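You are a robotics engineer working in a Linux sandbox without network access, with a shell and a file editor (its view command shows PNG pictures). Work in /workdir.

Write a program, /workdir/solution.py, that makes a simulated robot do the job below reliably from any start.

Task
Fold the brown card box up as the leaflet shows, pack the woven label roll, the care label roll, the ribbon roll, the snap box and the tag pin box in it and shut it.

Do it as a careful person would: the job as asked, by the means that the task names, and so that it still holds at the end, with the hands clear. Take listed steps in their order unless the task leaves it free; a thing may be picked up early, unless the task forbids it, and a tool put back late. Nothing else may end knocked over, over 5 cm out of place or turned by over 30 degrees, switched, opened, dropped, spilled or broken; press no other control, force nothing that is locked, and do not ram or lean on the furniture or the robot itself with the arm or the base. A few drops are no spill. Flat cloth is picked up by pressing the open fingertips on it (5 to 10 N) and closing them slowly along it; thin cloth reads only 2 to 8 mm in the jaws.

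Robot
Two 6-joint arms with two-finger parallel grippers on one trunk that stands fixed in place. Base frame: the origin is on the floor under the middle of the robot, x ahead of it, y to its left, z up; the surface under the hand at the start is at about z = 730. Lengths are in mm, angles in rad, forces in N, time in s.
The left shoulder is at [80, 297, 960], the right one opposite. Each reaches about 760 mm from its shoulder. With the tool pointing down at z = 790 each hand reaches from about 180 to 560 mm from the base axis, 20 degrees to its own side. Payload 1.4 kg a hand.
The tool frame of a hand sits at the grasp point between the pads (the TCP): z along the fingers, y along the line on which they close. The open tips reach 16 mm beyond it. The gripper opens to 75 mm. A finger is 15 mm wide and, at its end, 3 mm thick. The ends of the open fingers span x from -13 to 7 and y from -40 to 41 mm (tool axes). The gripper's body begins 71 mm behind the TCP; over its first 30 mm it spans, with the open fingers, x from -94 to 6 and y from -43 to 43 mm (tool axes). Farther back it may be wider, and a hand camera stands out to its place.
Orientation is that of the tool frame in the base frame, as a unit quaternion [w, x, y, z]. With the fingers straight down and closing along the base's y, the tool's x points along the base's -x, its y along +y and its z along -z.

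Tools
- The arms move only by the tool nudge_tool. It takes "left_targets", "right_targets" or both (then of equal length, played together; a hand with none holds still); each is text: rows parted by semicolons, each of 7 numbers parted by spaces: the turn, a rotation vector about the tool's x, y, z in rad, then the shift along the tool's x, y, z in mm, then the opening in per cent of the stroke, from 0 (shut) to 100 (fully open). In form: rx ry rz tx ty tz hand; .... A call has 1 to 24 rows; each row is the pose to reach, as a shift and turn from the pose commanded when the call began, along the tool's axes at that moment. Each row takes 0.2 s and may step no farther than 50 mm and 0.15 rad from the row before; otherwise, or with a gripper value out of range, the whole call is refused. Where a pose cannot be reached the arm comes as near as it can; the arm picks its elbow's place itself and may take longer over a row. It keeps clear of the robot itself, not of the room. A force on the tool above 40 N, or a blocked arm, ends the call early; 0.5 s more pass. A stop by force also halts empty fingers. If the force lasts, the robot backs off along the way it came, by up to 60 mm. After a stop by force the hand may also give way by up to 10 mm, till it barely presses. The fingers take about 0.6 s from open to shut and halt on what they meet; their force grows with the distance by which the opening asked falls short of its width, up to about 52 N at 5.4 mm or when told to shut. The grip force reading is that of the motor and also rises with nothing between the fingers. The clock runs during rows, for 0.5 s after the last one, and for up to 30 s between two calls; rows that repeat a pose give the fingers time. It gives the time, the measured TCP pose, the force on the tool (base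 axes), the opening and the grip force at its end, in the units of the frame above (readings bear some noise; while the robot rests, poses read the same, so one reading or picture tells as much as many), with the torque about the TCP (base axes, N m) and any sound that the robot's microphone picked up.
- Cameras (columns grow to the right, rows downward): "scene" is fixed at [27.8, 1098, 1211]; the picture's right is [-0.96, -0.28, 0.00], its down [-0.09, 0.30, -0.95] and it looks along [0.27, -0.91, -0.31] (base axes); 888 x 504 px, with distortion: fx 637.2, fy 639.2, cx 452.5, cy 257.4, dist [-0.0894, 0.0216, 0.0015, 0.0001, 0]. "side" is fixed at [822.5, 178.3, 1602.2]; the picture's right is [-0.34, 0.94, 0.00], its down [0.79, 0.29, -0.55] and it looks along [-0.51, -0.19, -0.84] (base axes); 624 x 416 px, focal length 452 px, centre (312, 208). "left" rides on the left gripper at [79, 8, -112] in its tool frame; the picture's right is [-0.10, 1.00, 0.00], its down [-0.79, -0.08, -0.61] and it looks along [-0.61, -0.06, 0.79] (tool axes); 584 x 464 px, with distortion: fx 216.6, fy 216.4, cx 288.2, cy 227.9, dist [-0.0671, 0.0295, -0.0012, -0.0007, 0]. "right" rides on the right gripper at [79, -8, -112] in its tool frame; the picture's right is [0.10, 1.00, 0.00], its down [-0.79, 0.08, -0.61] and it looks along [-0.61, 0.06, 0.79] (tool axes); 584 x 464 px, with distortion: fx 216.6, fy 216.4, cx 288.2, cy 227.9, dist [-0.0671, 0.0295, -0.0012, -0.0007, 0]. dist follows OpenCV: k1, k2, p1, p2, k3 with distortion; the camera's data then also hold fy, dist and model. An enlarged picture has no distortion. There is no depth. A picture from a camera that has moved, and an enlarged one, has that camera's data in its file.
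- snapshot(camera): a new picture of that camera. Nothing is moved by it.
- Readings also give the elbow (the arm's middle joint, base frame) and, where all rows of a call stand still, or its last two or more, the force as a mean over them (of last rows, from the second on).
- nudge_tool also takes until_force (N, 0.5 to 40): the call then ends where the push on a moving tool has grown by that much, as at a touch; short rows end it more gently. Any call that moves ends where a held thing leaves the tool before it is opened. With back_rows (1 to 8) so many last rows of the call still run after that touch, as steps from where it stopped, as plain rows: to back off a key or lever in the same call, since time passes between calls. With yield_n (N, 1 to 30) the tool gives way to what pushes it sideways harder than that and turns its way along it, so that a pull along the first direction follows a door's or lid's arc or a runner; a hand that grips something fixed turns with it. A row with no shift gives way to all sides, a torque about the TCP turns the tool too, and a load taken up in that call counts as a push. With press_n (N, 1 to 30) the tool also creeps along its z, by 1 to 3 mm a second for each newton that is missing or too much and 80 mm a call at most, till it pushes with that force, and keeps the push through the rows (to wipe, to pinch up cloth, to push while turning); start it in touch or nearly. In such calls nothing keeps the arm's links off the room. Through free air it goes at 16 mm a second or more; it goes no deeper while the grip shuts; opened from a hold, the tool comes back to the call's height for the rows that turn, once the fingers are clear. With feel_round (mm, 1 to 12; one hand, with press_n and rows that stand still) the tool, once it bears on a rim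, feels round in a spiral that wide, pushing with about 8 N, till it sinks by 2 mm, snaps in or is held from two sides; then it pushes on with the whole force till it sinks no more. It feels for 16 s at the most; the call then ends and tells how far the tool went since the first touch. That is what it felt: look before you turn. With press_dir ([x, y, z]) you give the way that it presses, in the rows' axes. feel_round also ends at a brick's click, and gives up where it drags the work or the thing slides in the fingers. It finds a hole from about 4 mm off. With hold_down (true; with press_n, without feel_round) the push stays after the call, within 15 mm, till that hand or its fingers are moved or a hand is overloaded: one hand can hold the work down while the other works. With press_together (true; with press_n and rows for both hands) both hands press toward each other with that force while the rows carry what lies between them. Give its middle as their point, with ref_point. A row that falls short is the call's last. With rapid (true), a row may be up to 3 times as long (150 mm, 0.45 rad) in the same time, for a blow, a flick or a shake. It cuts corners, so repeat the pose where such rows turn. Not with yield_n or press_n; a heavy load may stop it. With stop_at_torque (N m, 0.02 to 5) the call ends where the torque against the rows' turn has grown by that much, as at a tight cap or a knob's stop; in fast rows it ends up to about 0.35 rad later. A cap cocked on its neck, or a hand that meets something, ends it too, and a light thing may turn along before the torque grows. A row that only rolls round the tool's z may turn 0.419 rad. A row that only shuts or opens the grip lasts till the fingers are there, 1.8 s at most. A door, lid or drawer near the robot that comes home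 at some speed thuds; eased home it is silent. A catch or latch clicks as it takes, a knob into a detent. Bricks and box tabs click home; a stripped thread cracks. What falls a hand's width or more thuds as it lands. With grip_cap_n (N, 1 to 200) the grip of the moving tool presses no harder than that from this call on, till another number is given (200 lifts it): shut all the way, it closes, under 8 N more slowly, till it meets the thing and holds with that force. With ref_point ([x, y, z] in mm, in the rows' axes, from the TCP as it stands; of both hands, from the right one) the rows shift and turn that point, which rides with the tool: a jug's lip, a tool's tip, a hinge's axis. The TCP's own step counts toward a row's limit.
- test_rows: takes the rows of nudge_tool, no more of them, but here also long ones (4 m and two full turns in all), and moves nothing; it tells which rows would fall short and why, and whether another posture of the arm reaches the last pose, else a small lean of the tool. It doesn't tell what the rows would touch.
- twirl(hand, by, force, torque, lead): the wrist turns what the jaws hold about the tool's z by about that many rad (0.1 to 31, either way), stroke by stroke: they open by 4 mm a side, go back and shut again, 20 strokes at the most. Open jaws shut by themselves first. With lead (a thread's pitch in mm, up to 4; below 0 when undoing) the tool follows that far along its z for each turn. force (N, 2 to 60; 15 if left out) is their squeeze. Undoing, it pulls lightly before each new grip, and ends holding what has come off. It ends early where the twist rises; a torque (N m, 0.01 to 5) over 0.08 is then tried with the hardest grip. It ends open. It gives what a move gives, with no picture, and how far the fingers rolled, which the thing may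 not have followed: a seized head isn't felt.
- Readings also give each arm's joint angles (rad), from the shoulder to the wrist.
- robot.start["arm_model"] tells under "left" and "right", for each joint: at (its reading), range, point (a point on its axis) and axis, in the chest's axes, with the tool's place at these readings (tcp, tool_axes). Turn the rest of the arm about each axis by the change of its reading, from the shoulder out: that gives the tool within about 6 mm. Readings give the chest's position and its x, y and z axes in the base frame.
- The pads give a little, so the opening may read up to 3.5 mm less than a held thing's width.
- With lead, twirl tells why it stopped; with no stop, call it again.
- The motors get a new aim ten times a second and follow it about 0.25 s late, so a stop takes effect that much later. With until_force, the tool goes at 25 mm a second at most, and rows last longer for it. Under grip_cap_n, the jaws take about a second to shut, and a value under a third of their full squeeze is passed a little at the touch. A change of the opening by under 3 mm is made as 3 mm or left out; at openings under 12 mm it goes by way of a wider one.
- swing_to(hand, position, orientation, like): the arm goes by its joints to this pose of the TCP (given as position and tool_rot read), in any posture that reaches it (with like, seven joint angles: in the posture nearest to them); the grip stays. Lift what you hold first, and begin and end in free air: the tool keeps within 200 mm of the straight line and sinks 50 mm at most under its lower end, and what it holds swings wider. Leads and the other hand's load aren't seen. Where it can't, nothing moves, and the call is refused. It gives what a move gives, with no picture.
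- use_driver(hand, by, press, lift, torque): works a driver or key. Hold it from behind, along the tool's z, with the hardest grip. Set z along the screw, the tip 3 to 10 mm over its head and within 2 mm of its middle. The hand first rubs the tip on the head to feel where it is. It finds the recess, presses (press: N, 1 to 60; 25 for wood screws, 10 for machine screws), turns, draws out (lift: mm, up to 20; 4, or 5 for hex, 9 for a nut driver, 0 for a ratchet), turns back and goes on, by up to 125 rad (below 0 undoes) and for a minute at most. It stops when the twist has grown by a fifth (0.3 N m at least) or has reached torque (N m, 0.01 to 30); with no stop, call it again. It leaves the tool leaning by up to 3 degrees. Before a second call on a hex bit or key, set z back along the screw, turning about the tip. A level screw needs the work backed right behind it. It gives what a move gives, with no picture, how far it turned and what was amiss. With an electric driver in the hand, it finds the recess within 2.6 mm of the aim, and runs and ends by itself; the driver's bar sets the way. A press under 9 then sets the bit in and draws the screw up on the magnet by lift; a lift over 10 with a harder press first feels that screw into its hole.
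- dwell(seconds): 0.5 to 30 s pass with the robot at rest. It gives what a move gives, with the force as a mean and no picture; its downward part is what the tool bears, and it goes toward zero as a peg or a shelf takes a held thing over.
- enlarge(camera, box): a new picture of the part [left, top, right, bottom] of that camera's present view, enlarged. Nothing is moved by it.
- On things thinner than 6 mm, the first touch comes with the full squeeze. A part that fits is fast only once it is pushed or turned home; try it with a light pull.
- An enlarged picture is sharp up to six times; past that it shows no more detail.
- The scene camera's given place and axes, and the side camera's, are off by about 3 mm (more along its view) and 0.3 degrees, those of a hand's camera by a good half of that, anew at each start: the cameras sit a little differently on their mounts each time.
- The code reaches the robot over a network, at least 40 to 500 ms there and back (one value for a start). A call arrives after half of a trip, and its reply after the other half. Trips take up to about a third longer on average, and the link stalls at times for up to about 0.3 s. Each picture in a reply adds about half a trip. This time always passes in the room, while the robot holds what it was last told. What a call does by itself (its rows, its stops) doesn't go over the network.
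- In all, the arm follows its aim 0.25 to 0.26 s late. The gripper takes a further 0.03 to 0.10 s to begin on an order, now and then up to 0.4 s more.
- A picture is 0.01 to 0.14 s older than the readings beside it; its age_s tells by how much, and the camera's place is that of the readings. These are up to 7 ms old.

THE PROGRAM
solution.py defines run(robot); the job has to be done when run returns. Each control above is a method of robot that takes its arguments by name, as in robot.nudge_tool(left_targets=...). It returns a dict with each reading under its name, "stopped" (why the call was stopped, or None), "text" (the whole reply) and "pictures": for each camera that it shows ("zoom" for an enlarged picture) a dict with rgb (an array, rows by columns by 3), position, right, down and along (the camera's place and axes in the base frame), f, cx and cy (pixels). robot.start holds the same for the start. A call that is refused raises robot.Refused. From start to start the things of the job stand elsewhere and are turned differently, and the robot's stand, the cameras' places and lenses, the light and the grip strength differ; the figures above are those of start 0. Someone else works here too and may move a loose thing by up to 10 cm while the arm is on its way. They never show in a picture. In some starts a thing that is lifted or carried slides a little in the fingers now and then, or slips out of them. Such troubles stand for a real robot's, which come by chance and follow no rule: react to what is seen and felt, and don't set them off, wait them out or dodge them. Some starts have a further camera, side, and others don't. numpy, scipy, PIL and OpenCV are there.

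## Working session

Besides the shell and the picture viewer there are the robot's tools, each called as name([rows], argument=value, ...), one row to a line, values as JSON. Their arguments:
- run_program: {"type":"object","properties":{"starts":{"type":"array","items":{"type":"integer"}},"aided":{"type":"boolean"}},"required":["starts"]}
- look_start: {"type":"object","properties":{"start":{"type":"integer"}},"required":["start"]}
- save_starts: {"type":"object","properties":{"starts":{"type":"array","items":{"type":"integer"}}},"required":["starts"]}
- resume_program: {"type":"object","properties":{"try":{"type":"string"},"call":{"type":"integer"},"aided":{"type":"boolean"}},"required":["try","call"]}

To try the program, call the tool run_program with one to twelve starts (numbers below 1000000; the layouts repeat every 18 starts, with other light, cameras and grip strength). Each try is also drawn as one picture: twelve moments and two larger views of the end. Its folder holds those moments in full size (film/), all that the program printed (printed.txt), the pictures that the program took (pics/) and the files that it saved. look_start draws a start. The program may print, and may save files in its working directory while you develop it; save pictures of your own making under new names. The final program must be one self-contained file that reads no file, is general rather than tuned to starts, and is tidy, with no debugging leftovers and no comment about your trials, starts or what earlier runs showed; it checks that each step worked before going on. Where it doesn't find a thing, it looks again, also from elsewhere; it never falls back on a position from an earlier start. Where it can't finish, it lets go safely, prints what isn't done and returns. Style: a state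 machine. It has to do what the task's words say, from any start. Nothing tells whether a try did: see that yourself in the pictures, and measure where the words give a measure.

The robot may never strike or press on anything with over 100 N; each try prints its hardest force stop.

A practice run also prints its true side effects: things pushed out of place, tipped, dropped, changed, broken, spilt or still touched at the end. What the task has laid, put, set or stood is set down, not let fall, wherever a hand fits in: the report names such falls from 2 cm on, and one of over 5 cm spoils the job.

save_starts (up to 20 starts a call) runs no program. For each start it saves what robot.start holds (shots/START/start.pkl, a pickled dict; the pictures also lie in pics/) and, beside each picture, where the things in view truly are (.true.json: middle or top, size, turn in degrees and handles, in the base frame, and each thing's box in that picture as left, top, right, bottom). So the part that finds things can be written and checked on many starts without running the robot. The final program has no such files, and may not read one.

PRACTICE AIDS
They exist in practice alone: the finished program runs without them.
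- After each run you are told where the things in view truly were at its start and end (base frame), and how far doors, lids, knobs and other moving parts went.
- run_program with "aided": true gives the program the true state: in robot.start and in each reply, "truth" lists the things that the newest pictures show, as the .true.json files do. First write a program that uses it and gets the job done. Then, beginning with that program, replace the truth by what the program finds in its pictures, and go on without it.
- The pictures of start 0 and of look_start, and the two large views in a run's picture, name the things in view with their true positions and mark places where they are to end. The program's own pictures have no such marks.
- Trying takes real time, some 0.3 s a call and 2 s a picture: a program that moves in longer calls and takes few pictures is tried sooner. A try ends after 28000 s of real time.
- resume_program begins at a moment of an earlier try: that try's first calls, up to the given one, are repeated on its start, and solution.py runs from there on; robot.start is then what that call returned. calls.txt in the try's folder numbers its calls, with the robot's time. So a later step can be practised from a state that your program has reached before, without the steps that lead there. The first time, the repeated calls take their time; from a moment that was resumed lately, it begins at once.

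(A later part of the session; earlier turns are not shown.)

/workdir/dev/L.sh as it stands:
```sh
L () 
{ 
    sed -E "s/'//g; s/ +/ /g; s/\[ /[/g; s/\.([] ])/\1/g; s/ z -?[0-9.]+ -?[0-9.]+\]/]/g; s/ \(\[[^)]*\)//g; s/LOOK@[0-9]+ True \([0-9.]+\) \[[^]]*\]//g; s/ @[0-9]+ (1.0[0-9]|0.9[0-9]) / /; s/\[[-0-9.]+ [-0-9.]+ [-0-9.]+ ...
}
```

run_program(starts=[0,7,11,15], aided=true)

```text
start 0: the program ran to its end; ended at 1460 s after 799 calls; force stops 0; side effects: none; picture: runs/072_start0/film.png
truly, at the start (base frame, mm): brown card box middle [298.0, 76.0, 731.0], turned 165.0 degrees; woven label roll middle [548.0, 105.0, 739.0], turned 156.0 degrees; brown card box inside top [297.0, 74.0, 733.0], turned 165.0 degrees; care label roll middle [503.0, 11.0, 740.0], turned -30.0 degrees; ribbon roll middle [464.0, 189.0, 738.0], turned -179.0 degrees; snap box middle [585.0, -54.0, 740.0], turned 93.0 degrees; tag pin box middle [476.0, 308.0, 740.0], turned 46.0 degrees; brown card box inner wall middle [333.0, 212.0, 731.0], turned to 0.0 degrees (shut 90.0, open 0.0); brown card box wall top middle [326.0, 187.0, 731.0], turned to -0.0 degrees (shut 90.0, open 0.0); brown card box front wall middle [320.0, 162.0, 731.0], turned to -0.0 degrees (shut 90.0, open 0.0); brown card box right front ear middle [205.0, 195.0, 731.0], turned to -0.0 degrees (shut 90.0, open 0.0); brown card box lid flap middle [234.0, -169.0, 731.0], turned to 0.0 degrees (shut 90.0, open 0.0); brown card box left front ear middle [436.0, 135.0, 731.0], turned to -0.0 degrees (shut 90.0, open 0.0); brown card box right side middle [182.0, 106.0, 731.0], turned to 0.0 degrees (shut 90.0, open 0.0); small square tray middle [270.0, 460.0, 741.0], turned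 -90.0 degrees; brown card box left lid wing middle [359.0, -122.0, 731.0], turned to 0.0 degrees (shut 90.0, open 0.0)
truly, at the end (base frame, mm): brown card box middle [362.0, 21.0, 731.0], turned -170.0 degrees; woven label roll middle [363.0, -5.0, 742.0], turned 120.0 degrees; brown card box inside top [362.0, 20.0, 733.0], turned -170.0 degrees; care label roll middle [309.0, -16.0, 743.0], turned 67.0 degrees; ribbon roll middle [419.0, 8.0, 741.0], turned 161.0 degrees; snap box middle [316.0, 37.0, 743.0], turned -172.0 degrees; tag pin box middle [395.0, 55.0, 743.0], turned 10.0 degrees; small square tray middle [270.0, 460.0, 741.0], turned -90.0 degrees; brown card box wall top middle [351.0, 84.0, 776.0], turned to 90.8 degrees (shut 90.0, open 0.0); thread reel middle [315.0, 570.0, 757.0], turned 90.0 degrees; folded yellow t-shirt middle [475.0, 500.0, 761.0], turned -89.0 degrees; brown card box front wall middle [350.0, 87.0, 754.0], turned to 89.4 degrees (shut 90.0, open 0.0); brown card box inner wall middle [351.0, 80.0, 754.0], turned to 88.3 degrees (shut 90.0, open 0.0); brown card box right front ear middle [284.0, 72.0, 754.0], turned to 89.6 degrees (shut 90.0, open 0.0); spare label bundle middle [235.0, 572.0, 742.0], turned -84.0 degrees; brown card box lid flap middle [352.0, 76.0, 752.0], turned to 83.9 degrees (shut 90.0, open 0.0)
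truly, parts that move: brown card box inner wall turns from 90 (shut) to 0 (open) degrees: 0 at the start, 0 to 107.6 on the way, 88.3 at the end; brown card box wall top turns from 90 (shut) to 0 (open) degrees: -0 at the start, -0.1 to 98.6 on the way, 90.8 at the end; brown card box front wall turns from 90 (shut) to 0 (open) degrees: -0 at the start, -0.5 to 98.4 on the way, 89.4 at the end; brown card box right front ear turns from 90 (shut) to 0 (open) degrees: -0 at the start, -78.9 to 137.8 on the way, 89.6 at the end; brown card box lid flap turns from 90 (shut) to 0 (open) degrees: 0 at the start, 0 to 117.8 on the way, 83.9 at the end; brown card box left front ear turns from 90 (shut) to 0 (open) degrees: -0 at the start, -28.8 to 141.7 on the way, 89.6 at the end; brown card box right side turns from 90 (shut) to 0 (open) degrees: 0 at the start, 0 to 161.4 on the way, 89.8 at the end; brown card box left lid wing turns from 90 (shut) to 0 (open) degrees: 0 at the start, 0 to 172 on the way, 98.3 at the end

start 7: the program ran to its end; ended at 1361 s after 831 calls; force stops 3, the hardest at 40 N; side effects: none; picture: runs/072_start7/film.png
truly, at the start (base frame, mm): brown card box middle [428.0, -28.0, 731.0], turned -174.0 degrees; woven label roll middle [641.0, 102.0, 739.0], turned -88.0 degrees; brown card box inside top [428.0, -30.0, 733.0], turned -174.0 degrees; care label roll middle [599.0, -294.0, 740.0], turned 52.0 degrees; ribbon roll middle [630.0, -89.0, 738.0], turned 119.0 degrees; snap box middle [524.0, 220.0, 740.0], turned 90.0 degrees; tag pin box middle [632.0, -18.0, 740.0], turned 92.0 degrees; brown card box right back ear middle [319.0, -129.0, 731.0], turned to 0.0 degrees (shut 90.0, open 0.0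); brown card box right lid wing middle [338.0, -215.0, 731.0], turned to 0.0 degrees (shut 90.0, open 0.0); brown card box right front ear middle [300.0, 50.0, 731.0], turned to -0.0 degrees (shut 90.0, open 0.0); brown card box back wall middle [437.0, -117.0, 731.0], turned to -0.0 degrees (shut 90.0, open 0.0); brown card box inner wall middle [413.0, 111.0, 731.0], turned to 0.0 degrees (shut 90.0, open 0.0); brown card box lid middle [446.0, -201.0, 731.0], turned to -0.0 degrees (shut 90.0, open 0.0); brown card box wall top middle [415.0, 86.0, 731.0], turned to -0.0 degrees (shut 90.0, open 0.0); brown card box front wall middle [418.0, 60.0, 731.0], turned to -0.0 degrees (shut 90.0, open 0.0); brown card box right side middle [309.0, -41.0, 731.0], turned to 0.0 degrees (shut 90.0, open 0.0)
truly, at the end (base frame, mm): brown card box middle [383.0, 21.0, 731.0], turned -174.0 degrees; woven label roll middle [330.0, -8.0, 742.0], turned 174.0 degrees; brown card box inside top [383.0, 20.0, 733.0], turned -174.0 degrees; care label roll middle [384.0, -7.0, 743.0], turned 89.0 degrees; ribbon roll middle [445.0, 0.0, 741.0], turned 65.0 degrees; snap box middle [416.0, 55.0, 743.0], turned 7.0 degrees; tag pin box middle [340.0, 46.0, 743.0], turned -173.0 degrees; small square tray middle [370.0, 360.0, 741.0], turned -90.0 degrees; spare label bundle middle [335.0, 472.0, 742.0], turned -84.0 degrees; thread reel middle [415.0, 470.0, 757.0], turned 90.0 degrees; brown card box wall top middle [376.0, 85.0, 777.0], turned to 89.8 degrees (shut 90.0, open 0.0); brown card box right front ear middle [309.0, 77.0, 754.0], turned to 89.6 degrees (shut 90.0, open 0.0); brown card box front wall middle [376.0, 88.0, 754.0], turned to 89.3 degrees (shut 90.0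, open 0.0); brown card box inner wall middle [377.0, 81.0, 754.0], turned to 89.3 degrees (shut 90.0, open 0.0); brown card box lid flap middle [377.0, 76.0, 753.0], turned to 84.7 degrees (shut 90.0, open 0.0); brown card box right back ear middle [319.0, -49.0, 754.0], turned to 89.5 degrees (shut 90.0, open 0.0)
truly, parts that move: brown card box right back ear turns from 90 (shut) to 0 (open) degrees: 0 at the start, -78.9 to 172 on the way, 89.5 at the end; brown card box right lid wing turns from 90 (shut) to 0 (open) degrees: 0 at the start, 0 to 172 on the way, 89.3 at the end; brown card box right front ear turns from 90 (shut) to 0 (open) degrees: -0 at the start, -78.9 to 147.3 on the way, 89.6 at the end; brown card box back wall turns from 90 (shut) to 0 (open) degrees: -0 at the start, -0.9 to 90.6 on the way, 87.4 at the end; brown card box inner wall turns from 90 (shut) to 0 (open) degrees: 0 at the start, 0 to 109.9 on the way, 89.3 at the end; brown card box lid turns from 90 (shut) to 0 (open) degrees: -0 at the start, -5.1 to 94.8 on the way, 94.8 at the end; brown card box wall top turns from 90 (shut) to 0 (open) degrees: -0 at the start, -0.1 to 98.4 on the way, 89.8 at the end; brown card box front wall turns from 90 (shut) to 0 (open) degrees: -0 at the start, -0.5 to 96 on the way, 89.3 at the end

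start 11: the program ran to its end; ended at 2051 s after 955 calls; force stops 3, the hardest at 43 N; side effects: none; picture: runs/072_start11/film.png
truly, at the start (base frame, mm): brown card box middle [371.0, 11.0, 731.0], turned -30.0 degrees; woven label roll middle [589.0, -211.0, 739.0], turned 108.0 degrees; brown card box inside top [372.0, 13.0, 733.0], turned -30.0 degrees; care label roll middle [623.0, -112.0, 740.0], turned -11.0 degrees; ribbon roll middle [588.0, 33.0, 738.0], turned -110.0 degrees; snap box middle [656.0, 255.0, 740.0], turned 94.0 degrees; tag pin box middle [681.0, 131.0, 740.0], turned -29.0 degrees; brown card box inner wall middle [301.0, -110.0, 731.0], turned to 0.0 degrees (shut 90.0, open 0.0); brown card box wall top middle [314.0, -88.0, 731.0], turned to -0.0 degrees (shut 90.0, open 0.0); brown card box front wall middle [327.0, -66.0, 731.0], turned to -0.0 degrees (shut 90.0, open 0.0); brown card box right front ear middle [429.0, -128.0, 731.0], turned to -0.0 degrees (shut 90.0, open 0.0); brown card box left back ear middle [312.0, 148.0, 731.0], turned to 0.0 degrees (shut 90.0, open 0.0); brown card box left front ear middle [222.0, -9.0, 731.0], turned to -0.0 degrees (shut 90.0, open 0.0); brown card box left lid wing middle [365.0, 218.0, 731.0], turned to 0.0 degrees (shut 90.0, open 0.0); brown card box left side middle [268.0, 71.0, 731.0], turned to 0.0 degrees (shut 90.0, open 0.0); brown card box back wall middle [416.0, 89.0, 731.0], turned to -0.0 degrees (shut 90.0, open 0.0)
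truly, at the end (base frame, mm): brown card box middle [399.0, -220.0, 731.0], turned 7.0 degrees; woven label roll middle [391.0, -198.0, 742.0], turned 149.0 degrees; brown card box inside top [398.0, -218.0, 733.0], turned 7.0 degrees; care label roll middle [340.0, -213.0, 743.0], turned 133.0 degrees; ribbon roll middle [454.0, -193.0, 741.0], turned -40.0 degrees; snap box middle [369.0, -254.0, 743.0], turned 7.0 degrees; tag pin box middle [443.0, -238.0, 743.0], turned 10.0 degrees; brown card box left front ear middle [339.0, -292.0, 754.0], turned to 89.6 degrees (shut 90.0, open 0.0); brown card box wall top middle [407.0, -283.0, 777.0], turned to 80.8 degrees (shut 90.0, open 0.0); brown card box lid flap middle [387.0, -130.0, 892.0], turned to 56.6 degrees (shut 90.0, open 0.0); brown card box left lid wing middle [297.0, -145.0, 824.0], turned to 94.0 degrees (shut 90.0, open 0.0); brown card box left side middle [303.0, -233.0, 754.0], turned to 90.0 degrees (shut 90.0, open 0.0); brown card box inner wall middle [406.0, -279.0, 755.0], turned to 98.2 degrees (shut 90.0, open 0.0); brown card box front wall middle [407.0, -286.0, 754.0], turned to 89.4 degrees (shut 90.0, open 0.0); small square tray middle [320.0, 410.0, 741.0], turned -90.0 degrees; brown card box left back ear middle [320.0, -166.0, 754.0], turned to 88.0 degrees (shut 90.0, open 0.0)
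truly, parts that move: brown card box inner wall turns from 90 (shut) to 0 (open) degrees: 0 at the start, 0 to 110.2 on the way, 98.2 at the end; brown card box wall top turns from 90 (shut) to 0 (open) degrees: -0 at the start, -0.1 to 98.2 on the way, 80.8 at the end; brown card box front wall turns from 90 (shut) to 0 (open) degrees: -0 at the start, -0.7 to 96.3 on the way, 89.4 at the end; brown card box right front ear turns from 90 (shut) to 0 (open) degrees: -0 at the start, -24 to 138.9 on the way, 90 at the end; brown card box left back ear turns from 90 (shut) to 0 (open) degrees: 0 at the start, -14.7 to 166.5 on the way, 88 at the end; brown card box left front ear turns from 90 (shut) to 0 (open) degrees: -0 at the start, -28.6 to 144.8 on the way, 89.6 at the end; brown card box left lid wing turns from 90 (shut) to 0 (open) degrees: 0 at the start, 0 to 172 on the way, 94 at the end; brown card box left side turns from 90 (shut) to 0 (open) degrees: 0 at the start, 0 to 149.8 on the way, 90 at the end

start 15: the program ran to its end; ended at 545 s after 323 calls; force stops 1, the hardest at 40 N; side effects: none; picture: runs/072_start15/film.png
truly, at the start (base frame, mm): brown card box middle [483.0, 127.0, 731.0], turned 164.0 degrees; woven label roll middle [568.0, -239.0, 739.0], turned 81.0 degrees; brown card box inside top [482.0, 126.0, 733.0], turned 164.0 degrees; care label roll middle [622.0, -61.0, 740.0], turned 75.0 degrees; ribbon roll middle [673.0, 123.0, 738.0], turned 0.0 degrees; snap box middle [687.0, 231.0, 740.0], turned 176.0 degrees; tag pin box middle [679.0, 311.0, 740.0], turned 26.0 degrees; brown card box right lid wing middle [329.0, -11.0, 731.0], turned to 0.0 degrees (shut 90.0, open 0.0); brown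 card box lid flap middle [412.0, -115.0, 731.0], turned to 0.0 degrees (shut 90.0, open 0.0); brown card box right front ear middle [394.0, 249.0, 731.0], turned to -0.0 degrees (shut 90.0, open 0.0); brown card box lid middle [434.0, -39.0, 731.0], turned to -0.0 degrees (shut 90.0, open 0.0); brown card box right side middle [368.0, 161.0, 731.0], turned to 0.0 degrees (shut 90.0, open 0.0); brown card box right back ear middle [344.0, 75.0, 731.0], turned to 0.0 degrees (shut 90.0, open 0.0); brown card box back wall middle [458.0, 42.0, 731.0], turned to -0.0 degrees (shut 90.0, open 0.0); brown card box front wall middle [508.0, 213.0, 731.0], turned to -0.0 degrees (shut 90.0, open 0.0); brown card box left lid wing middle [538.0, -72.0, 731.0], turned to 0.0 degrees (shut 90.0, open 0.0)
truly, at the end (base frame, mm): brown card box middle [406.0, 29.0, 731.0], turned -175.0 degrees; woven label roll middle [417.0, -314.0, 739.0], turned 172.0 degrees; brown card box inside top [406.0, 28.0, 733.0], turned -175.0 degrees; care label roll middle [512.0, -314.0, 740.0], turned 45.0 degrees; ribbon roll middle [673.0, 123.0, 738.0], turned 0.0 degrees; snap box middle [687.0, 231.0, 740.0], turned 176.0 degrees; tag pin box middle [679.0, 311.0, 740.0], turned 26.0 degrees; brown card box lid flap middle [427.0, -223.0, 732.0], turned to 0.2 degrees (shut 90.0, open 0.0); brown card box right lid wing middle [312.0, -155.0, 732.0], turned to 0.4 degrees (shut 90.0, open 0.0); small square tray middle [420.0, 460.0, 741.0], turned -90.0 degrees; brown card box inner wall middle [394.0, 169.0, 732.0], turned to 0.0 degrees (shut 90.0, open 0.0); brown card box right front ear middle [283.0, 104.0, 753.0], turned to -40.3 degrees (shut 90.0, open 0.0); brown card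 box wall top middle [396.0, 144.0, 732.0], turned to -0.0 degrees (shut 90.0, open 0.0); brown card box lid middle [420.0, -143.0, 732.0], turned to -0.1 degrees (shut 90.0, open 0.0); brown card box front wall middle [398.0, 118.0, 732.0], turned to 0.2 degrees (shut 90.0, open 0.0); brown card box right back ear middle [299.0, -62.0, 753.0], turned to -40.5 degrees (shut 90.0, open 0.0)
truly, parts that move: brown card box right lid wing turns from 90 (shut) to 0 (open) degrees: 0 at the start, 0 to 0.4 on the way, 0.4 at the end; brown card box lid flap turns from 90 (shut) to 0 (open) degrees: 0 at the start, 0 to 0.3 on the way, 0.2 at the end; brown card box right front ear turns from 90 (shut) to 0 (open) degrees: -0 at the start, -78.9 to 0.1 on the way, -40.3 at the end; brown card box lid turns from 90 (shut) to 0 (open) degrees: -0 at the start, -0.1 to 0.1 on the way, -0.1 at the end; brown card box right side turns from 90 (shut) to 0 (open) degrees: 0 at the start, 0 to 161.4 on the way, 87.5 at the end; brown card box right back ear turns from 90 (shut) to 0 (open) degrees: 0 at the start, -78.9 to 0.2 on the way, -40.5 at the end; brown card box back wall turns from 90 (shut) to 0 (open) degrees: -0 at the start, -0.3 to 0.2 on the way, 0 at the end; brown card box front wall turns from 90 (shut) to 0 (open) degrees: -0 at the start, -0.1 to 0.4 on the way, 0.2 at the end
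```

```bash
cd /workdir && . dev/L.sh; for s in 15 11; do echo == $s; L runs/072_start$s 230; done
```

```text
== 15
 [0] 487,127,164 
> search ITEM@33 tpb 1.38 [4 -7] -9.5 = ()
[33]hold care label roll spot (right,37,0.524) s14
> pick_up (care label roll,right,37,0.524)
> set_down  way n14 zmax34 s25 to [513 -317 730]
[49]hold woven label roll spot (right,0,4.71) s14
> pick_up (woven label roll,right,0,4.71)
> set_down  way n9 zmax35 s23 to [417 -317 730]
[65]> slide_box  L s25 ((0,-140),left,0.25,0,9) R s25 ((0,200),right,0,0,9) gap68  478,36,180 
> prise right side L s25 (0,0,-1) (-0.0 z2 w75) (0.4 z2 w74) (0.8 z2 w60) (-0.1 z2 w58) SHORT@88 0 = True
[88]> bend right side 170 R s25 (25,-0.15,1) L s25 gap24 STOP@93 stopped in row 7 (right hand): the force
sides: stopped: stopped in row 7 (right hand): the force on the tool passed its limit at 40 N (the readings are from after the stop); the commanded pose is now the measured one
> withdraw  482,35,180  rs=-0/3 rfe=2/0 rbe=2/0
[102]> prise right side L s25 (0,0.15,-1) (0.6 z2 w75) (1.0 z2 w74) (1.4 z2 w60) (0.2 z2 w58) = True
[112]> bend right side 170 R s25 (25,-0.15,1) L s25 gap23  481,31,181  rs=89/89 rfe=-41/-41 rbe=-41/-41
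[128]> slide_box  L s25 ((0,-140),left,0,0,9) R s25 ((0,200),right,0,0,9) gap183   406,27,183 
> prise left side L s14 (25,-0.3,1) (-0.1 z-2 w75) (0.1 z0 w74) (-0.4 z-0 w63) (-2.6 z-5 w40) = False  409,27,183 ls=0/0 lfe=1/0 lbe=1/0
[156]> prise left side L s11 (25,-0.3,1) (-0.2 z-1 w74) (-0.1 z0 w74) (-0.2 z-1 w63) (-1.9 z-4 w46) = False  413,27,183 ls=0/0 lfe=1/0 lbe=1/0
[170]> slide_box  L s25 ((0,-140),left,0,0.25,9) R s25 ((0,200),right,0,0.25,9) gap240  402,24,184 
> prise left side L s17 (25,-0.3,1) (0.1 z-0 w74) (0.7 z2 w74) (0.5 z0 w62) (-1.4 z-4 w44) = False  407,26,183 ls=0/0 lfe=1/0 lbe=1/0
[197]> prise left side L s13 (25,-0.3,1) (-0.2 z-1 w74) (0.0 z0 w74) (0.1 z0 w62) (-2.6 z-5 w35) = False  410,26,183 ls=0/0 lfe=1/0 lbe=2/0
[211]> prise left side L s10 (25,-0.3,1) (-0.8 z2 w75) (4.6 z21 w74) (0.8 z1 w61) (-4.7 z-7 w6) = False  412,26,183 ls=1/0 lfe=1/0 lbe=1/0
[225]> slide_box  L s25 ((0,-140),left,0.25,0,9) R s25 ((45,200),right,0,0,9) gap202   402,25,184 
> prise left side L s17 (25,-0.3,1) (0.1 z0 w74) (0.5 z0 w74) (0.3 z-1 w64) (-3.3 z-6 w21) = False  407,25,183 ls=0/0 lfe=1/0 lbe=1/0
[252]> prise left side L s12 (25,-0.3,1) (0.2 z-0 w75) (0.3 z0 w74) (-0.1 z-2 w62) (-4.0 z-7 w12) = False  411,25,183 ls=1/0 lfe=0/0 lbe=1/0
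[266]> slide_box  L s25 ((0,-140),left,0,0.25,9) R s25 ((0,200),right,0,0,9) gap219  396,24,185 
> prise left side L s22 (25,-0.3,1) (0.1 z1 w75) (0.4 z1 w74) (0.4 z-1 w64) (-2.2 z-5 w33) = False  401,25,184 ls=0/0 lfe=1/0 lbe=2/0
[293]> prise left side L s18 (25,-0.3,1) (0.2 z1 w74) (0.9 z1 w74) (0.7 z-1 w62) (-4.1 z-7 w6) = False  404,25,184 ls=1/0 lfe=0/0 lbe=2/1
[307]> prise left side L s15 (25,-0.3,1) (-0.2 z0 w75) (0.3 z1 w74) (0.3 z-1 w61) (-4.3 z-6 w5) = False  407,25,184 ls=0/0 lfe=1/0 lbe=2/1
[321]Not done: could not fold the left side (state sides) The box is not shut Still to pack: woven label roll, care label roll, ribbon roll, snap box, tag pin box.
== 11
 [0] 375,11,-30 
> search ITEM@29 sb 1.52 [-1 11] 3.5 ITEM@29 tpb 1.55 [2 10] 3.5 ITEM@29 tpb 1.5 [1 7] -8.5 ITEM@33 sb 1.45 [-3 12] -1 ITEM@33 tpb 1.52 [-3 13] 0.5 ITEM@33 clr 1.72 [3 9] 0 = ()
[33]> slide_box  R s25 ((0,-140),right,0,0,9) L s25 ((0,200),left,0,0,9) gap102  373,-23,-11 
> slide_box  R s25 ((0,-140),right,0,0,9) L s25 ((0,200),left,0,0,9) gap172  378,-25,-7 
> prise left side R s18 (-25,0,1) (-0.1 z0 w75) (0.9 z-1 w75) (0.5 z-1 w64) (0.1 z-1 w62) = True
[65]> bend left side 170 R s23 (25,-0.15,1) L s25 gap42 STOP@69 stopped in row 7 (right hand): the force
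sides: stopped: stopped in row 7 (right hand): the force on the tool passed its limit at 40 N (the readings are from after the stop); the commanded pose is now the measured one
> withdraw  379,-24,-7 ls=3 lfe=0/0 lbe=2/0
[78]> prise left side R s16 (0,0,1) (-0.1 z1 w75) (0.8 z1 w75) (1.3 z-1 w58) (0.0 z-1 w57) = True
[88]> bend left side 170 R s23 (25,-0.15,1) L s25 gap42  388,-32,-1 ls=84/84 lfe=-14/-14 lbe=-15/-15
[105]> prise right side R s13 (-25,0.15,-1) (-0.3 z-3 w75) (-0.1 z-2 w75) (-0.4 z-4 w65) (-0.6 z-4 w63) = True
[115]> bend right side 170 R s17 (-25,0.3,-1) L s23 gap37 STOP@119 stopped in row 7 (right hand): the force
sides: stopped: stopped in row 7 (right hand): the force on the tool passed its limit at 40 N (the readings are from after the stop); the commanded pose is now the measured one
> withdraw  393,-32,-1 rs=7/4 rfe=-0/0 rbe=1/1
[128]> prise right side R s24 (-25,0.3,-1) (-0.0 z-3 w74) (0.4 z-3 w74) (-0.1 z-4 w61) (-0.3 z-5 w59) = True
[138]> bend right side 170 R s14 (-25,0.3,-1) L s25 gap33  @154 0.85 394,-35,-3  rs=85/83 rfe=-5/-10 rbe=-7/-10
[154]> fold_ear right front ear 140 R s20 (R,0,14.6) L s25 gap47  390,-34,-3 rs=77/77 rfe=76/76
[169]> fold_ear left front ear 140 R s21 (R,0.8,13.8) L s25 gap37  388,-35,-4 ls=79 lfe=77/78
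[183]> fold_ear right back ear 160 L s25 (R,0.4,20.8) R s25 gap57  390,-34,-3  rs=73/73 rbe=84/85
[198]> fold_ear right back ear 160 L s25 (R,0.4,12.9) R s25 gap33  391,-33,-3  rs=71/71 rbe=96/96
[213]> fold_ear left back ear 160 L s18 (R,0.8,18.6) R s25 gap38 BLOCK [17 -2 1 8 -2 -0] [14 1 -1 6 4 -1] STOP@222 stopped in row 1 (left hand): the arm wa
ears: stopped: stopped in row 1 (left hand): the arm was blocked (forearm on the other arm); the commanded pose is now the measured one
ears: swing_to was refused: it found no way there; nothing moved
> withdraw BLOCK [0 0 -0 0 0 0] [0 -0 0 -0 0 0] STOP@223 stopped in row 2 (left hand): the arm wa
ears: swing_to was refused: it found no way there; nothing moved
> withdraw SHORT@229 9
ears: swing_to was refused: it found no way there; nothing moved
> withdraw SHORT@232 14
> withdraw  388,-35,-4 ls=85/85 lbe=59/55
[239]> fold_ear left back ear 160 L s25 (R,0.4,12.3) R s25 gap46  STOP@243 stopped in row 9 (right hand): the force
ears: stopped: stopped in row 9 (right hand): the force on the tool passed its limit at 43 N (the readings are from after the stop); the commanded pose is now the measured one
> withdraw  387,-35,-3 ls=85 lbe=59/55
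[252]> fold_ear left back ear 160 L s25 (R,0,16.2) R s25 gap54   387,-35,-3 ls=79 lbe=92/91
[267]> set_panel right side 95 R s15 (-25,-0.5,1)  395,-33,-4 rs=84/84
[277]> set_panel left side 95 L s25 (0,0,1) LOOK@280 True (0.288,0.957)   393,-32,-4 ls=85
[287]> lift_front False R s25 (0,0,-1) L s25 gap47
> lift_front True R s25 (0,0,-1) L s23 gap31  392,-33,-4 rs=79/78 ls=80/79 front=42/44 top=8/3 inner=0/1
[311]> roll_front R s25 (0,0,-1) L s16 gap32 = False  @337 0.72 395,-32,-3 rs=79/83 ls=80/84 lfe=77/83 front=44/53 top=1/56 inner=82/8
[337]> slide_box  R s25 ((0,-20),right,0.25,0,6) L s25 ((0,200),left,0.25,0,12) gap75 LOOK@341 True (0.592,0.597) [4.5 4.8 2 ]  @348 0.71 382,-27,-4 ls=80 rfe=76/82 lfe=77/83 front=44/52 top=-0/56 inner=81/8
> roll_front R s25 (0,0,-1) L s23 gap25 LOOK@351 True (0.547,0.561)  @366 heard: click, click = True  384,-24,-3  rs=90/90 ls=90 rfe=90/90 lfe=90 front=89/90 top=86/80 inner=93/99
[377]> prise left wing L s19 (-13,-0.15,-1) (0.1 z0 w75) (0.1 z-2 w75) (0.2 z-2 w59) (0.0 z-2 w57) = True
[387]> bend left wing 170 L s21 (-26,0.15,1) R s25 gap30  381,-29,-4 top=86/80 inner=93/99 lw=95/96
[406]> prise right wing L s25 (0,0,1) (-0.2 z-5 w74) (0.1 z-6 w74) (-0.7 z-8 w59) (-1.6 z-8 w57) = True
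[416]> bend right wing 170 L s25 (26,-0.3,-1) R s25 gap32  SHORT@432 19
cover: a pose was out of reach
> withdraw  383,-26,-3 top=86/80 inner=93/99 rw=98/98
[441]> prise flap L s25 (0,0,1) (0.1 z-3 w75) (0.5 z-5 w75) (-0.2 z-4 w59) (0.2 z-4 w53) = True
[451]> bend flap 125 L s25 (-55,0.15,1) R s20 gap24  380,-24,-4 top=86/80 inner=93/99 flap=12/6
[463]> prise flap L s25 (0,0,1) (0.1 z-2 w75) (0.5 z-4 w74) (0.4 z-4 w57) (0.6 z-4 w46) = False  380,-22,-4 top=86/80 inner=93/99 flap=12/10
[477]> bend flap 125 L s25 (-55,0.15,1) R s21 gap24  377,-23,-5 top=86/80 inner=93/99 flap=15/10
[490]> prise flap L s25 (-25,0,1) (0.1 z-1 w75) (1.0 z-3 w74) (1.2 z-4 w53) (0.7 z-5 w40) = False  375,-22,-5 top=86/80 inner=93/99 flap=13/11
[504]> bend flap 125 L s25 (-55,0.15,1) R s21 gap23  @519 0.89 374,-24,-6 top=86/80 inner=93/99 flap=57/58
[519]> lift_back L s22 (right wing,-15,-1) R s25 gap35  376,-25,-8 top=86/80 inner=93/99 back=17 lid=-0/-0 rw=93/91
[531]> lid False L s25 (0,0,1) R s25 (40,0,1) gap106  376,-26,-8 top=86/80 inner=93/99 back=42 lid=0/1
[544]hold woven label roll slot (right,24,0.262) s14
> pick_up (woven label roll,right,24,0.262) ITEM@547 wlr 2.07 [6 12] 0 ITEM@549 wlr 2.19 [5 12] 0
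> set_down  None way n15 zmax62 s25 to [379 0 733] wlr [0 26]  377,-25,-8 top=86/80 inner=93
[566]hold care label roll slot (right,31,0.262) s7
> pick_up (care label roll,right,31,0.262) ITEM@569 clr 2.48 [4 9] 0 MISS@571 clr MISS@571 clr
> set_down  None way n16 zmax61 s20 to [325 7 733] clr [-56 24]  377,-26,-8 top=86/80
[589]hold ribbon roll slot (left,31,6.02) s6
> pick_up (ribbon roll,left,31,6.02) ITEM@592 rr 2.23 [-3 9] 0 MISS@594 rr MISS@594 rr
> set_down  None way n9 zmax61 s25 to [436 -10 733] LOOK@602 False (0.149,0.122,0.536) [-0.6 5.1 7.8]
pack: the box does not look as expected
> withdraw
[603]> set_down  None way n2 zmax61 s25 to [436 -10 733] LOOK@607 True (0.451,0.167,0.733) [1.2 4.2 2.5]
pack: the box has moved
> withdraw
[608]> set_down  None way n2 zmax61 s25 to [439 -17 733] rr [56 24]
hold snap box slot (left,31,4.71) s14
> pick_up (snap box,left,31,4.71) ITEM@620 sb 1.4 [-10 13] 0.5 ITEM@622 sb 1.42 [-10 12] -2.5
> set_down  None way n25 zmax89 s9 to [337 -46 733] LOOK@631 False (0.15,0.513,0.328) [-8.4 1.5 12.1]
pack: the box does not look as expected
> withdraw
[632]> set_down  way n8 zmax61 s25 to [398 -173 730]
hold snap box slot (right,8,1.57) s14
> pick_up (snap box,right,8,1.57)
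> set_down  None way n8 zmax62 s25 to [337 -46 733] LOOK@652 True (0.114,0.706) [0.4 3.8 1.8]
pack: the box has moved
> withdraw
[653]> set_down  None way n2 zmax62 s25 to [344 -35 733] sb [-38 -27]
hold tag pin box slot (left,47,3.14) s-13
hold tag pin box spot (left,47,3.14) s14
> pick_up (tag pin box,left,47,3.14) ITEM@665 tpb 1.41 [-6 13] 0.5 ITEM@667 tpb 1.36 [-9 18] 0.5
> set_down  way n6 zmax32 s25 to [590 199 730]
[678]hold tag pin box slot (left,16,3.14) s-6
hold tag pin box spot (left,16,3.14) s14
> pick_up (tag pin box,left,16,3.14)
> set_down  way n12 zmax35 s10 to [374 259 730]
[694]hold tag pin box slot (left,24,1.57) s9
> pick_up (tag pin box,left,24,1.57) ITEM@697 tpb 1.5 [-11 3] 1.5 ITEM@699 tpb 1.48 [-10 1] 1.5
> set_down  None way n16 zmax180 s25 to [414 -68 733] LOOK@707 True (0.675,0.648) [-0.8 -0.1 1.5] tpb [38 -27]  @716 0.86 390,-26,-24 top=86/80 back=34/33 rw=93/85 MISS@716 wlr wlr [-5 23] clr [-57 19] sb [-36 -32]
[716]> lid True L s24 (0,-0.3,1) R s3 (-40,0,1) gap72 [739] 389,-25,-23 top=86/80 inner=93/99 back=52/52 lid=51/52 rw=93 flap=24/24
[745]> lid True L s25 (30,-0.3,1) R s-11 (0,0,1) gap62 LOOK@756 False (0.114,0.15,0.474)  [766] @772 FAIL 0.06 390,-24,-23  top=86/81 inner=93/98 back=119 lid=0/52 rw=93/86 flap=0/37  @776 FAIL 0.06 390,-24,-23  top=86/81 inner=93
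check: the box was not recognised
> withdraw  @781 FAIL 0.05 390,-24,-23  top=86/81 inner=93/98 back=119 lid=0/52 rw=93/86 flap=0/37
check: the box was not recognised  @785 FAIL 0.07 390,-24,-23  top=86/81 inner=93/98 back=96 lid=56/52 rw=93/86 flap=4/37
> withdraw  @790 0.87 383,-103,-3 top=86/81 inner=93/98 back=47 lid=50/52 rw=93/86 flap=32/37 [790] 384,-101,-2 [2.9 5.2 2 ] top=86/81 inner=93 rw=93/86 flap=32/37
[796]> lid True L s22 (30,0,1) R s-9 (0,0,1) gap62 LOOK@807 False (0.522,0.163,0.505)  [817] @823 FAIL 0.26 385,-102,-2  top=86/81 inner=93/98 back=117 lid=0/51 rw=93/87 flap=9/57  @827 FAIL 0.21 385,-102,-2  top=86/81 inner=93/98
check: the box was not recognised
> withdraw  @832 FAIL 0.21 385,-102,-2  top=86/81 inner=93/98 back=120 lid=0/51 rw=93/87 flap=20/57
check: the box was not recognised  @836 FAIL 0.22 385,-102,-2  top=86/81 inner=93/98 back=120 lid=0/51 rw=93/87 flap=17/57
> withdraw  @841 FAIL 0.22 385,-102,-2  top=86/81 inner=93/98 back=120 lid=0/51 rw=93/87 flap=24/57
check: the box was not recognised  @845 FAIL 0.22 385,-102,-2  top=86/81 inner=93/98 back=120 lid=0/51 rw=93/87 flap=17/57
> withdraw  @850 FAIL 0.22 385,-102,-2  top=86/81 inner=93/98 back=120 lid=0/51 rw=93/87 flap=23/57
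check: the box was not recognised  @854 FAIL 0.20 385,-102,-2  top=86/81 inner=93/98 back=121 lid=0/51 rw=93/87 flap=12/57
> withdraw  @859 FAIL 0.17 385,-102,-2  top=86/81 inner=93/98 back=120 lid=0/51 rw=93/87 flap=19/57
check: the box was not recognised  @863 FAIL 0.21 385,-102,-2  top=86/81 inner=93/98 back=120 lid=0/51 rw=93/87 flap=18/57
> withdraw  @868 FAIL 0.22 385,-102,-2  top=86/81 inner=93/98 back=120 lid=0/51 rw=93/87 flap=24/57
check: the box was not recognised  @872 FAIL 0.17 385,-102,-2  top=86/81 inner=93/98 back=120 lid=0/51 rw=93/87 flap=19/57
> withdraw  @877 FAIL 0.21 385,-102,-2  top=86/81 inner=93/98 back=120 lid=0/51 rw=93/87 flap=23/57
check: the box was not recognised  @881 FAIL 0.21 385,-102,-2  top=86/81 inner=93/98 back=120 lid=0/51 rw=93/87 flap=18/57
> withdraw  @886 FAIL 0.20 385,-102,-2  top=86/81 inner=93/98 back=120 lid=0/51 rw=93/87 flap=20/57
check: the box was not recognised  @890 FAIL 0.22 385,-102,-2  top=86/81 inner=93/98 back=120 lid=0/51 rw=93/87 flap=17/57
> withdraw  @895 FAIL 0.20 385,-102,-2  top=86/81 inner=93/98 back=120 lid=0/51 rw=93/87 flap=22/57
check: the box was not recognised  @899 FAIL 0.21 385,-102,-2  top=86/81 inner=93/98 back=120 lid=0/51 rw=93/87 flap=15/57
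> withdraw  @904 FAIL 0.22 385,-102,-2  top=86/81 inner=93/98 back=121 lid=0/51 rw=93/87 flap=15/57
check: the box was not recognised  @908 FAIL 0.21 385,-102,-2  top=86/81 inner=93/98 back=120 lid=1/51 rw=93/87 flap=11/57
> withdraw  @913 FAIL 0.19 385,-102,-2  top=86/81 inner=93/98 back=120 lid=1/51 rw=93/87 flap=15/57
check: the box was not recognised  @917 FAIL 0.22 385,-102,-2  top=86/81 inner=93/98 back=120 lid=1/51 rw=93/87 flap=15/57
> withdraw  @922 FAIL 0.19 385,-102,-2  top=86/81 inner=93/98 back=120 lid=0/51 rw=93/87 flap=19/57
check: the box was not recognised  @926 FAIL 0.21 385,-102,-2  top=86/81 inner=93/98 back=120 lid=0/51 rw=93/87 flap=17/57
> withdraw  @931 FAIL 0.20 385,-102,-2  top=86/81 inner=93/98 back=121 lid=0/51 rw=93/87 flap=18/57
check: the box was not recognised  @935 FAIL 0.21 385,-102,-2  top=86/81 inner=93/98 back=121 lid=0/51 rw=93/87 flap=11/57
> withdraw  @940 FAIL 0.21 385,-102,-2  top=86/81 inner=93/98 back=120 lid=0/51 rw=93/87 flap=18/57
check: the box was not recognised  @944 FAIL 0.22 385,-102,-2  top=86/81 inner=93/98 back=120 lid=0/51 rw=93/87 flap=17/57
> withdraw  @949 FAIL 0.18 385,-102,-2  top=86/81 inner=93/98 back=121 lid=0/51 rw=93/87 flap=15/57
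check: the box was not recognised  @953 FAIL 0.20 385,-102,-2  top=86/81 inner=93/98 back=121 lid=0/51 rw=93/87 flap=11/57
Not done: could not get past check (state check) The box is not shut Still to pack: nothing.
```

```bash
cd /workdir && . dev/L.sh; for s in 0 7; do echo == $s; L runs/072_start$s 200 | grep -v '^> pick_up [^A-Z]*$' | grep -v '^> set_down  way' | sed -E 's/ s25//g; s/> set_down  None way n[0-9]+ zmax[0-9]+ //'; done
```

```text
== 0
 [0] 302,73,165   
> search ITEM@29 wlr 1.79 [10 -1] 0 ITEM@29 sb 1.47 [10 -3] 1.5 = ()
[33]hold care label roll spot (left,16,5.76) s14
> pick_up (care label roll,left,16,5.76) MISS@38 clr MISS@38 clr
clear: the care label roll was missed
> withdraw  303,74,165 
[48]hold care label roll spot (left,16,5.76) s14
> pick_up (care label roll,left,16,5.76) MISS@51 clr
clear: the care label roll has moved
> withdraw  302,74,166 
[57]hold care label roll spot (right,0,5.5) s14
[73]hold ribbon roll spot (left,0,6.02) s14
[89]> slide_box  L ((0,-140),left,0,0,9) R ((-45,200),right,0,0,9) gap112  368,23,179 
> prise right side R s1 (0,0.15,1) (-0.1 z-1 w75) (0.5 z-1 w75) (0.8 z-2 w64) (0.6 z-1 w62) = True
[110]> slide_box  L ((0,-140),left,0,0.25,9) R ((0,200),right,0,0,9) gap211  374,23,182 
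> bend right side 170 L s12 (0,0.15,-1) R gap25   375,25,182  rs=90 rfe=-40/-41 rbe=-41/-41
[138]> prise left side L s22 (25,-0.15,1)  (-0.3 z-4 w75) (0.3 z-1 w74) (-0.4 z-3 w62) (-0.9 z-3 w61) = True
[148]> bend left side 170 L (25,-0.3,1) R s24 gap30   377,27,183  ls=86/85 lfe=-14/-14 lbe=-15/-14
[165]> fold_ear right front ear 140 L s7 (R,0.8,18.5) R gap50  363,16,188  rs=94 rfe=99/94
[180]> fold_ear left front ear 140 L (R,0.8,16.9) R gap32  364,17,188  ls=77/77 rfe=99 lfe=75/75
[195]> fold_ear right back ear 160 R (R,0,26.3) L gap38  364,15,187  rs=84 rfe=99/55 rbe=90/90
[210]> fold_ear left back ear 160 R (R,0.4,19.8) L gap48   365,16,187  ls=74/73 rfe=99 lbe=88/87
[225]> set_panel right side 95 L (0,0,1)   364,18,188  rs=91 rfe=99/55
[235]> set_panel left side 95 L (0,0.5,-1)   371,12,188  ls=86/86 rfe=99
[245]> lift_front False L (0,0,1) R gap45
> lift_front True L (0,0,1) R gap37  @269 0.85 370,12,188  rs=91/71 ls=80/78 front=45/44 top=1/6 inner=6/1
[269]> roll_front L (15,0,1) R s24 gap45 LOOK@272 True (0.697,0.692)  = False  @295 0.88 370,10,188  rs=90/90 ls=80/86 lfe=75/85 front=51/55 top=41/45 inner=19/9
[295]> roll_front L (0,0.15,1) R gap37 STOP@304 stopped in row 3 (left hand): the held t STOP@306 stopped in row 3 (left hand): the held t = False  @325 0.89 370,13,188  ls=80/86 lfe=75/85 fro
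[325]> roll_front L (-15,0,1) R s17 gap32 @342 heard: click, click = True  372,15,188  ls=90/90 rfe=90 lfe=90/90 front=89/89 top=86/91 inner=93/88
[353]> prise right wing R s20 (26,0,-1)  (0.6 z-1 w75) (1.0 z-2 w75) (0.5 z-1 w59) (-0.1 z-1 w58) = True
[363]> bend right wing 170 R (26,0,-1) L s17 gap38 BLOCK [3 15 10 17 8 -3] [-1 0 0 -1 2 -1] STOP@368 stopped in row 7 (left hand): the arm wa
cover: stopped: stopped in row 7 (left hand): the arm was blocked (hand on something outside); the commanded pose is now the measured one
> withdraw  370,17,188  top=86/91 inner=93/88 rw=9
[377]> prise right wing R s19 (26,0,-1) (0.8 z-0 w75) (1.3 z-1 w74) (1.0 z-1 w56) (0.0 z-1 w54) = True
[387]> bend right wing 170 R (13,-0.15,-1) L s17 gap55 BLOCK [2 16 10 17 5 1] [-1 1 -0 -1 1 0] STOP@393 stopped in row 3 (left hand): the arm wa
cover: stopped: stopped in row 3 (left hand): the arm was blocked (hand on something outside); the commanded pose is now the measured one
> withdraw  368,15,189  top=86/91 inner=93/88 rw=15
[402]> prise right wing R s17 (13,0,-1) (0.8 z-0 w74) (1.3 z-1 w74) (0.7 z-1 w55) (-0.3 z-1 w52) = True
[412]> slide_box  L ((0,-20),left,0,0,6) R ((0,200),right,0,0.25,12) gap63   373,21,187  top=86/91 inner=93/88
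> bend right wing 170 R (26,-0.15,-1) L s19 gap31   373,21,187  top=86/91 inner=93/88 rw=100/97
[439]> prise left wing R (0,0,1)  (-0.5 z-4 w75) (-0.1 z-3 w74) (-0.8 z-5 w60) (-1.0 z-5 w58) = True
[449]> bend left wing 170 R (-13,0,1) L gap29  376,19,187  top=86/91 inner=93/88 lw=99/99
[468]> prise flap R (0,0,-1)  (0.0 z-2 w75) (0.3 z-2 w74) (-0.3 z-2 w57) (0.5 z-2 w47) = False  374,16,187  top=86/91 inner=93/88 flap=7/6
[482]> bend flap 125 R (55,0.15,-1) L s13 gap31  366,21,192  top=86/91 inner=93/88 flap=40/43
[497]> slide_box  L ((0,15),left,0,0,6) R ((0,200),right,0,0.25,12) gap32  367,24,191  top=86/91 inner=93/88
> slide_box  L ((0,-20),left,0,0,6) R ((0,200),right,0,0,12) gap36   368,25,191  top=86/91 inner=93/88
> slide_box  L ((0,-20),left,0,0.25,6) R ((0,200),right,0,0.25,12) gap99   369,25,191  top=86/91 inner=93/88
> slide_box  L ((0,15),left,0,0,6) R ((0,200),right,0.25,0.25,12) gap34   369,24,191  top=86/91 inner=93/88
> slide_box  L ((0,-20),left,0,0.25,6) R ((0,200),right,0,0,12) gap70   370,26,190  top=86/91 inner=93/88
> bend flap 125 R (55,0,-1) L gap22   366,26,192  top=86/91 inner=93/88 flap=59/60
[578]> slide_box  L ((0,-20),left,0,0,6) R ((0,200),right,0,0,12) gap35   368,26,191  top=86/91 inner=93/88
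> slide_box  L ((0,-20),left,0,0,6) R ((0,200),right,0,0,12) gap36   368,26,191  top=86/91 inner=93/88
> slide_box  L ((0,-20),left,0,0,6) R ((0,200),right,0,0,12) gap36   369,26,191  top=86/91 inner=93/88
> slide_box  L ((0,-20),left,0,0,6) R ((0,200),right,0,0,12) gap36   370,26,190  top=86/91 inner=93/88
> lift_back R (right wing,-15,-1) L gap29   371,25,190  top=86/91 inner=93/88 back=18 lid=0/-0 rw=91/90
[646]> lid False R (-30,0,-1) L (0,0,-1) gap121   369,24,190 [6.2 -0.9 -0 ] top=86/91 back=43 lid=0/1
[659]hold woven label roll slot (left,24,6.02) s14
to [374 -1 733]  wlr [-0 26]  370,24,190 [7.4 -1.1 0 ] top=86/91
[681]hold care label roll slot (right,0,5.24) s6
s12 to [319 -10 733]  clr [56 24]  371,23,190  top=86/91 wlr [3 26]
[704]hold ribbon roll slot (left,31,0) s13
to [430 9 733]  rr [-56 24]  370,23,190 [7.4 -1.7 -0 ] top=86/91
[726]hold snap box slot (right,31,4.71) s3
> pick_up (snap box,right,31,4.71) ITEM@729 sb 1.49 [9 -4] 1.5
s6 to [328 43 733]  sb [38 -27]  371,23,190  top=86/91 MISS@748 wlr sb [43 -23]
[748]hold tag pin box slot (left,0,4.71) s14
to [403 57 733]  tpb [-38 -27]  371,24,190 [7.6 -1.1 -0 ] top=86/91 inner=93 ITEM@770 tpb 1.43 [9 -2] -1 MISS@770 wlr ITEM@770 tpb 1.42 [9 1] -1
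[770]> lid True R (0,0.3,-1) L s-10 (0,0,-1) gap74   [792] 369,20,190  top=86/91 inner=93/88 back=86/87 lid=96/96 flap=94/84
DONE 799 1459.8
== 7
 [0] 428,-30,-174 
> search = ()
[29]hold tag pin box spot (right,42,4.71) s14
[45]hold snap box spot (left,24,0) s9
[61]> slide_box  L ((0,-140),left,0,0,9) R ((0,200),right,0,0,9) gap123  458,23,-176 
> prise right side R (0,0,1) (0.8 z-2 w75) (1.1 z-1 w75) (0.8 z-1 w64) (-0.4 z-2 w63) = True
[82]> bend right side 170 R (25,-0.15,1) L s16 gap31  459,21,-175 rs=4 rfe=2/0 rbe=0/0
[96]> prise right side R (0,0,1) (0.1 z-0 w74) (0.9 z-0 w74) (1.1 z-1 w59) (0.1 z-1 w58) = True
[106]> bend right side 170 L (-25,0.3,-1) R s24 gap33 STOP@110 stopped in row 7 (left hand): the force 
sides: stopped: stopped in row 7 (left hand): the force on the tool passed its limit at 40 N (the readings are from after the stop); the commanded pose is now the measured one
> withdraw  459,22,-175 rs=-0/4 rfe=4/0 rbe=5/0
[119]> prise right side R (0,-0.15,1) (0.9 z-0 w74) (1.7 z-1 w74) (1.5 z-1 w60) (0.5 z-2 w58) = True
[129]> bend right side 170 R (25,-0.3,1) L s24 gap35  458,19,-174 rs=88/88 rfe=-40/-40 rbe=-41/-40
[145]> slide_box  L ((0,-140),left,0,0,9) R ((0,200),right,0,0,9) gap184  388,27,-175 
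> prise left side L s18 (25,-0.15,1) (-0.0 z-3 w74) (0.5 z-2 w74) (-0.1 z-3 w65) (-0.3 z-4 w64) = True
[166]> bend left side 170 L s24 (25,-0.3,1) R gap34  391,28,-175 ls=84/84 lfe=-11/-11 lbe=-11/-12
[183]> fold_ear right front ear 140 L s16 (R,0.8,22.1) R gap33  390,27,-175 rs=85/85 rfe=80/78
[198]> fold_ear left front ear 140 L (R,0,19.7) R gap97  391,25,-175 ls=78/78 lfe=71/72
[213]> fold_ear right back ear 160 R (R,0,26.4) L gap35  393,28,-175 rs=77 rbe=96/96
[227]> fold_ear left back ear 160 R s24 (R,0.4,21) L gap31  394,27,-175 ls=71/71 lbe=88/87
[242]> set_panel right side 95 L (0,-0.25,1)  391,30,-175 rs=90
[252]> set_panel left side 95 L s16 (25,0.5,-1)  394,25,-176 ls=85/85
[262]> lift_front False L (0,0,1) R gap43
> lift_front True L (0,0,1) R gap35  393,25,-176 rs=82/82 ls=81 front=44/45 top=3/4 inner=3/1
[286]> roll_front L (15,0,1) R gap43 = False  @312 0.83 392,23,-176 rs=82/89 rfe=79/86 front=51/52 top=24/58 inner=49/12
[312]> roll_front L (-15,0,1) R s24 gap41 @330 heard: click, click = True  394,26,-176 ls=90/90 lfe=90/90 front=89/89 top=86/90 inner=93/89
[341]> slide_box  L ((0,-20),left,0.25,0,6) R ((0,200),right,0,0,12) gap79  449,26,-175 
> prise right wing R (0,0,1) (0.8 z-1 w74) (1.0 z-1 w74) (0.5 z-1 w58) (-0.2 z-1 w57) = True
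[362]> bend right wing 170 R (26,-0.15,-1) L s14 gap36 BLOCK [2 16 10 16 6 -1] [-1 1 -0 -2 1 -0] STOP@368 stopped in row 7 (left hand): the arm wa
cover: stopped: stopped in row 7 (left hand): the arm was blocked (hand on something outside); the commanded pose is now the measured one
> withdraw  446,28,-174 rw=7
[377]> prise right wing R s24 (13,0,-1) (0.7 z-1 w75) (1.2 z-2 w75) (0.8 z-2 w55) (0.0 z-2 w54) = True
[387]> bend right wing 170 R (26,-0.15,-1) L s14 gap30 BLOCK [2 17 9 17 3 -1] [-1 1 -1 -1 1 -0] STOP@392 stopped in row 7 (left hand): the arm wa
cover: stopped: stopped in row 7 (left hand): the arm was blocked (hand on something outside); the commanded pose is now the measured one
> withdraw  444,28,-174 rw=9/7
[401]> prise right wing R (0,0,1) (0.1 z-0 w75) (0.4 z-0 w75) (0.6 z-1 w54) (-0.4 z-1 w52) = True
[411]> bend right wing 170 R (26,-0.15,-1) L s13 gap44 BLOCK [2 16 9 17 9 -5] [-1 1 -1 -1 2 0] STOP@417 stopped in row 7 (left hand): the arm wa
cover: stopped: stopped in row 7 (left hand): the arm was blocked (hand on something outside); the commanded pose is now the measured one
> withdraw  442,28,-174 rw=10/10
[426]> prise right wing R (26,0,-1) (0.1 z0 w75) (0.6 z-1 w74) (1.0 z-1 w58) (0.2 z-2 w53) = True
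[436]> bend right wing 170 R (0,-0.3,-1) L s13 gap43 BLOCK [2 16 9 17 8 -3] [-1 1 -1 -1 0 -1] STOP@441 stopped in row 7 (left hand): the arm wa
cover: stopped: stopped in row 7 (left hand): the arm was blocked (hand on something outside); the commanded pose is now the measured one
> withdraw  439,27,-174 rw=13/13
[450]> slide_box  L ((0,15),left,0.25,0,6) R ((0,200),right,0,0,12) gap51  447,26,-175 
> prise right wing R (26,0,1) (0.5 z-1 w75) (0.8 z-0 w74) (1.1 z-2 w53) (-0.5 z-2 w50) = True
[474]> bend right wing 170 R (26,-0.3,-1) L s23 gap38  446,27,-174 rw=100/96
[491]> slide_box  L s23 ((0,-20),left,0,0,6) R ((0,200),right,0,0,12) gap43  387,25,-177 
> prise left wing R (0,0,-1) (-0.2 z-4 w75) (-0.2 z-3 w74) (-0.3 z-3 w60) (-1.1 z-4 w58) = True
[512]> bend left wing 170 R (0,0.15,1) L s21 gap32 STOP@517 stopped in row 7 (right hand): the force
cover: stopped: stopped in row 7 (right hand): the force on the tool passed its limit at 40 N (the readings are from after the stop); the commanded pose is now the measured one
> withdraw  390,23,-176 lw=8/6
[527]> prise left wing R (0,0,-1) (-0.2 z-1 w75) (-0.3 z-1 w74) (0.6 z-3 w54) (-1.0 z-4 w52) = True
[537]> bend left wing 170 R (0,0.15,1) L s21 gap32 STOP@542 stopped in row 7 (right hand): the force
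cover: stopped: stopped in row 7 (right hand): the force on the tool passed its limit at 40 N (the readings are from after the stop); the commanded pose is now the measured one
> withdraw  393,23,-176 lw=11/8
[552]> prise left wing R s24 (0,0,-1) (0.1 z-3 w75) (-0.0 z-2 w74) (0.4 z-3 w56) (-1.0 z-5 w51) = True
[562]> slide_box  L ((0,-20),left,0,0,6) R ((-45,200),right,0,0.25,12) gap84  388,25,-176 
> bend left wing 170 R (-13,0.15,1) L s18 gap34  390,23,-177 lw=97/97
[590]> prise flap R (0,0,-1) (-0.1 z-1 w75) (0.2 z-2 w74) (-0.1 z-2 w58) (-0.7 z-2 w56) = True
[600]> bend flap 125 R (25,0,-1) L s13 gap27  384,30,-173 flap=60/61
[615]> lift_back R (right wing,-15,-1) L gap28  385,30,-174 back=19 lid=0/-0 rw=91/89
[627]> lid False R (30,0,-1) L (0,0,-1) gap118  383,28,-174 back=42 lid=0/1
[640]hold woven label roll slot (left,47,6.02) s12
to [330 -1 733] wlr [56 24]  384,27,-173 
[662]hold care label roll slot (right,24,0) s14
s10 to [387 1 733] clr [-0 26]  384,27,-173 MISS@685 wlr
[685]hold ribbon roll slot (right,37,0.524) s3
s6 to [442 9 733] rr [-56 24]  384,26,-173 MISS@707 wlr rr [-59 27]
[707]hold snap box slot (left,24,4.71) s1
hold snap box spot (left,31,0) s14
pack: stopped: stopped in row 1 (left hand): the held thing left the tool; the commanded pose is now the measured one
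> withdraw
[722]> search = ()
hold snap box slot (left,24,4.71) s1
hold snap box spot (left,31,0) s13
[742]hold snap box slot (left,16,4.71) s14
to [419 58 733] sb [-38 -27]  385,27,-173 MISS@764 wlr sb [-37 -32]
[764]hold tag pin box slot (right,31,4.71) s14
s5 to [344 49 733] tpb [38 -27]  385,26,-173 MISS@787 wlr MISS@787 wlr tpb [39 -32]
[787]> search wlr [54 20] = ()
[803]> lid True R (0,0.3,-1) L s-11 (20,0,-1) gap80 [824] 383,22,-173 rbe=96/90 back=86/87 lid=91/95 flap=99/85
DONE 831 1361.2
```

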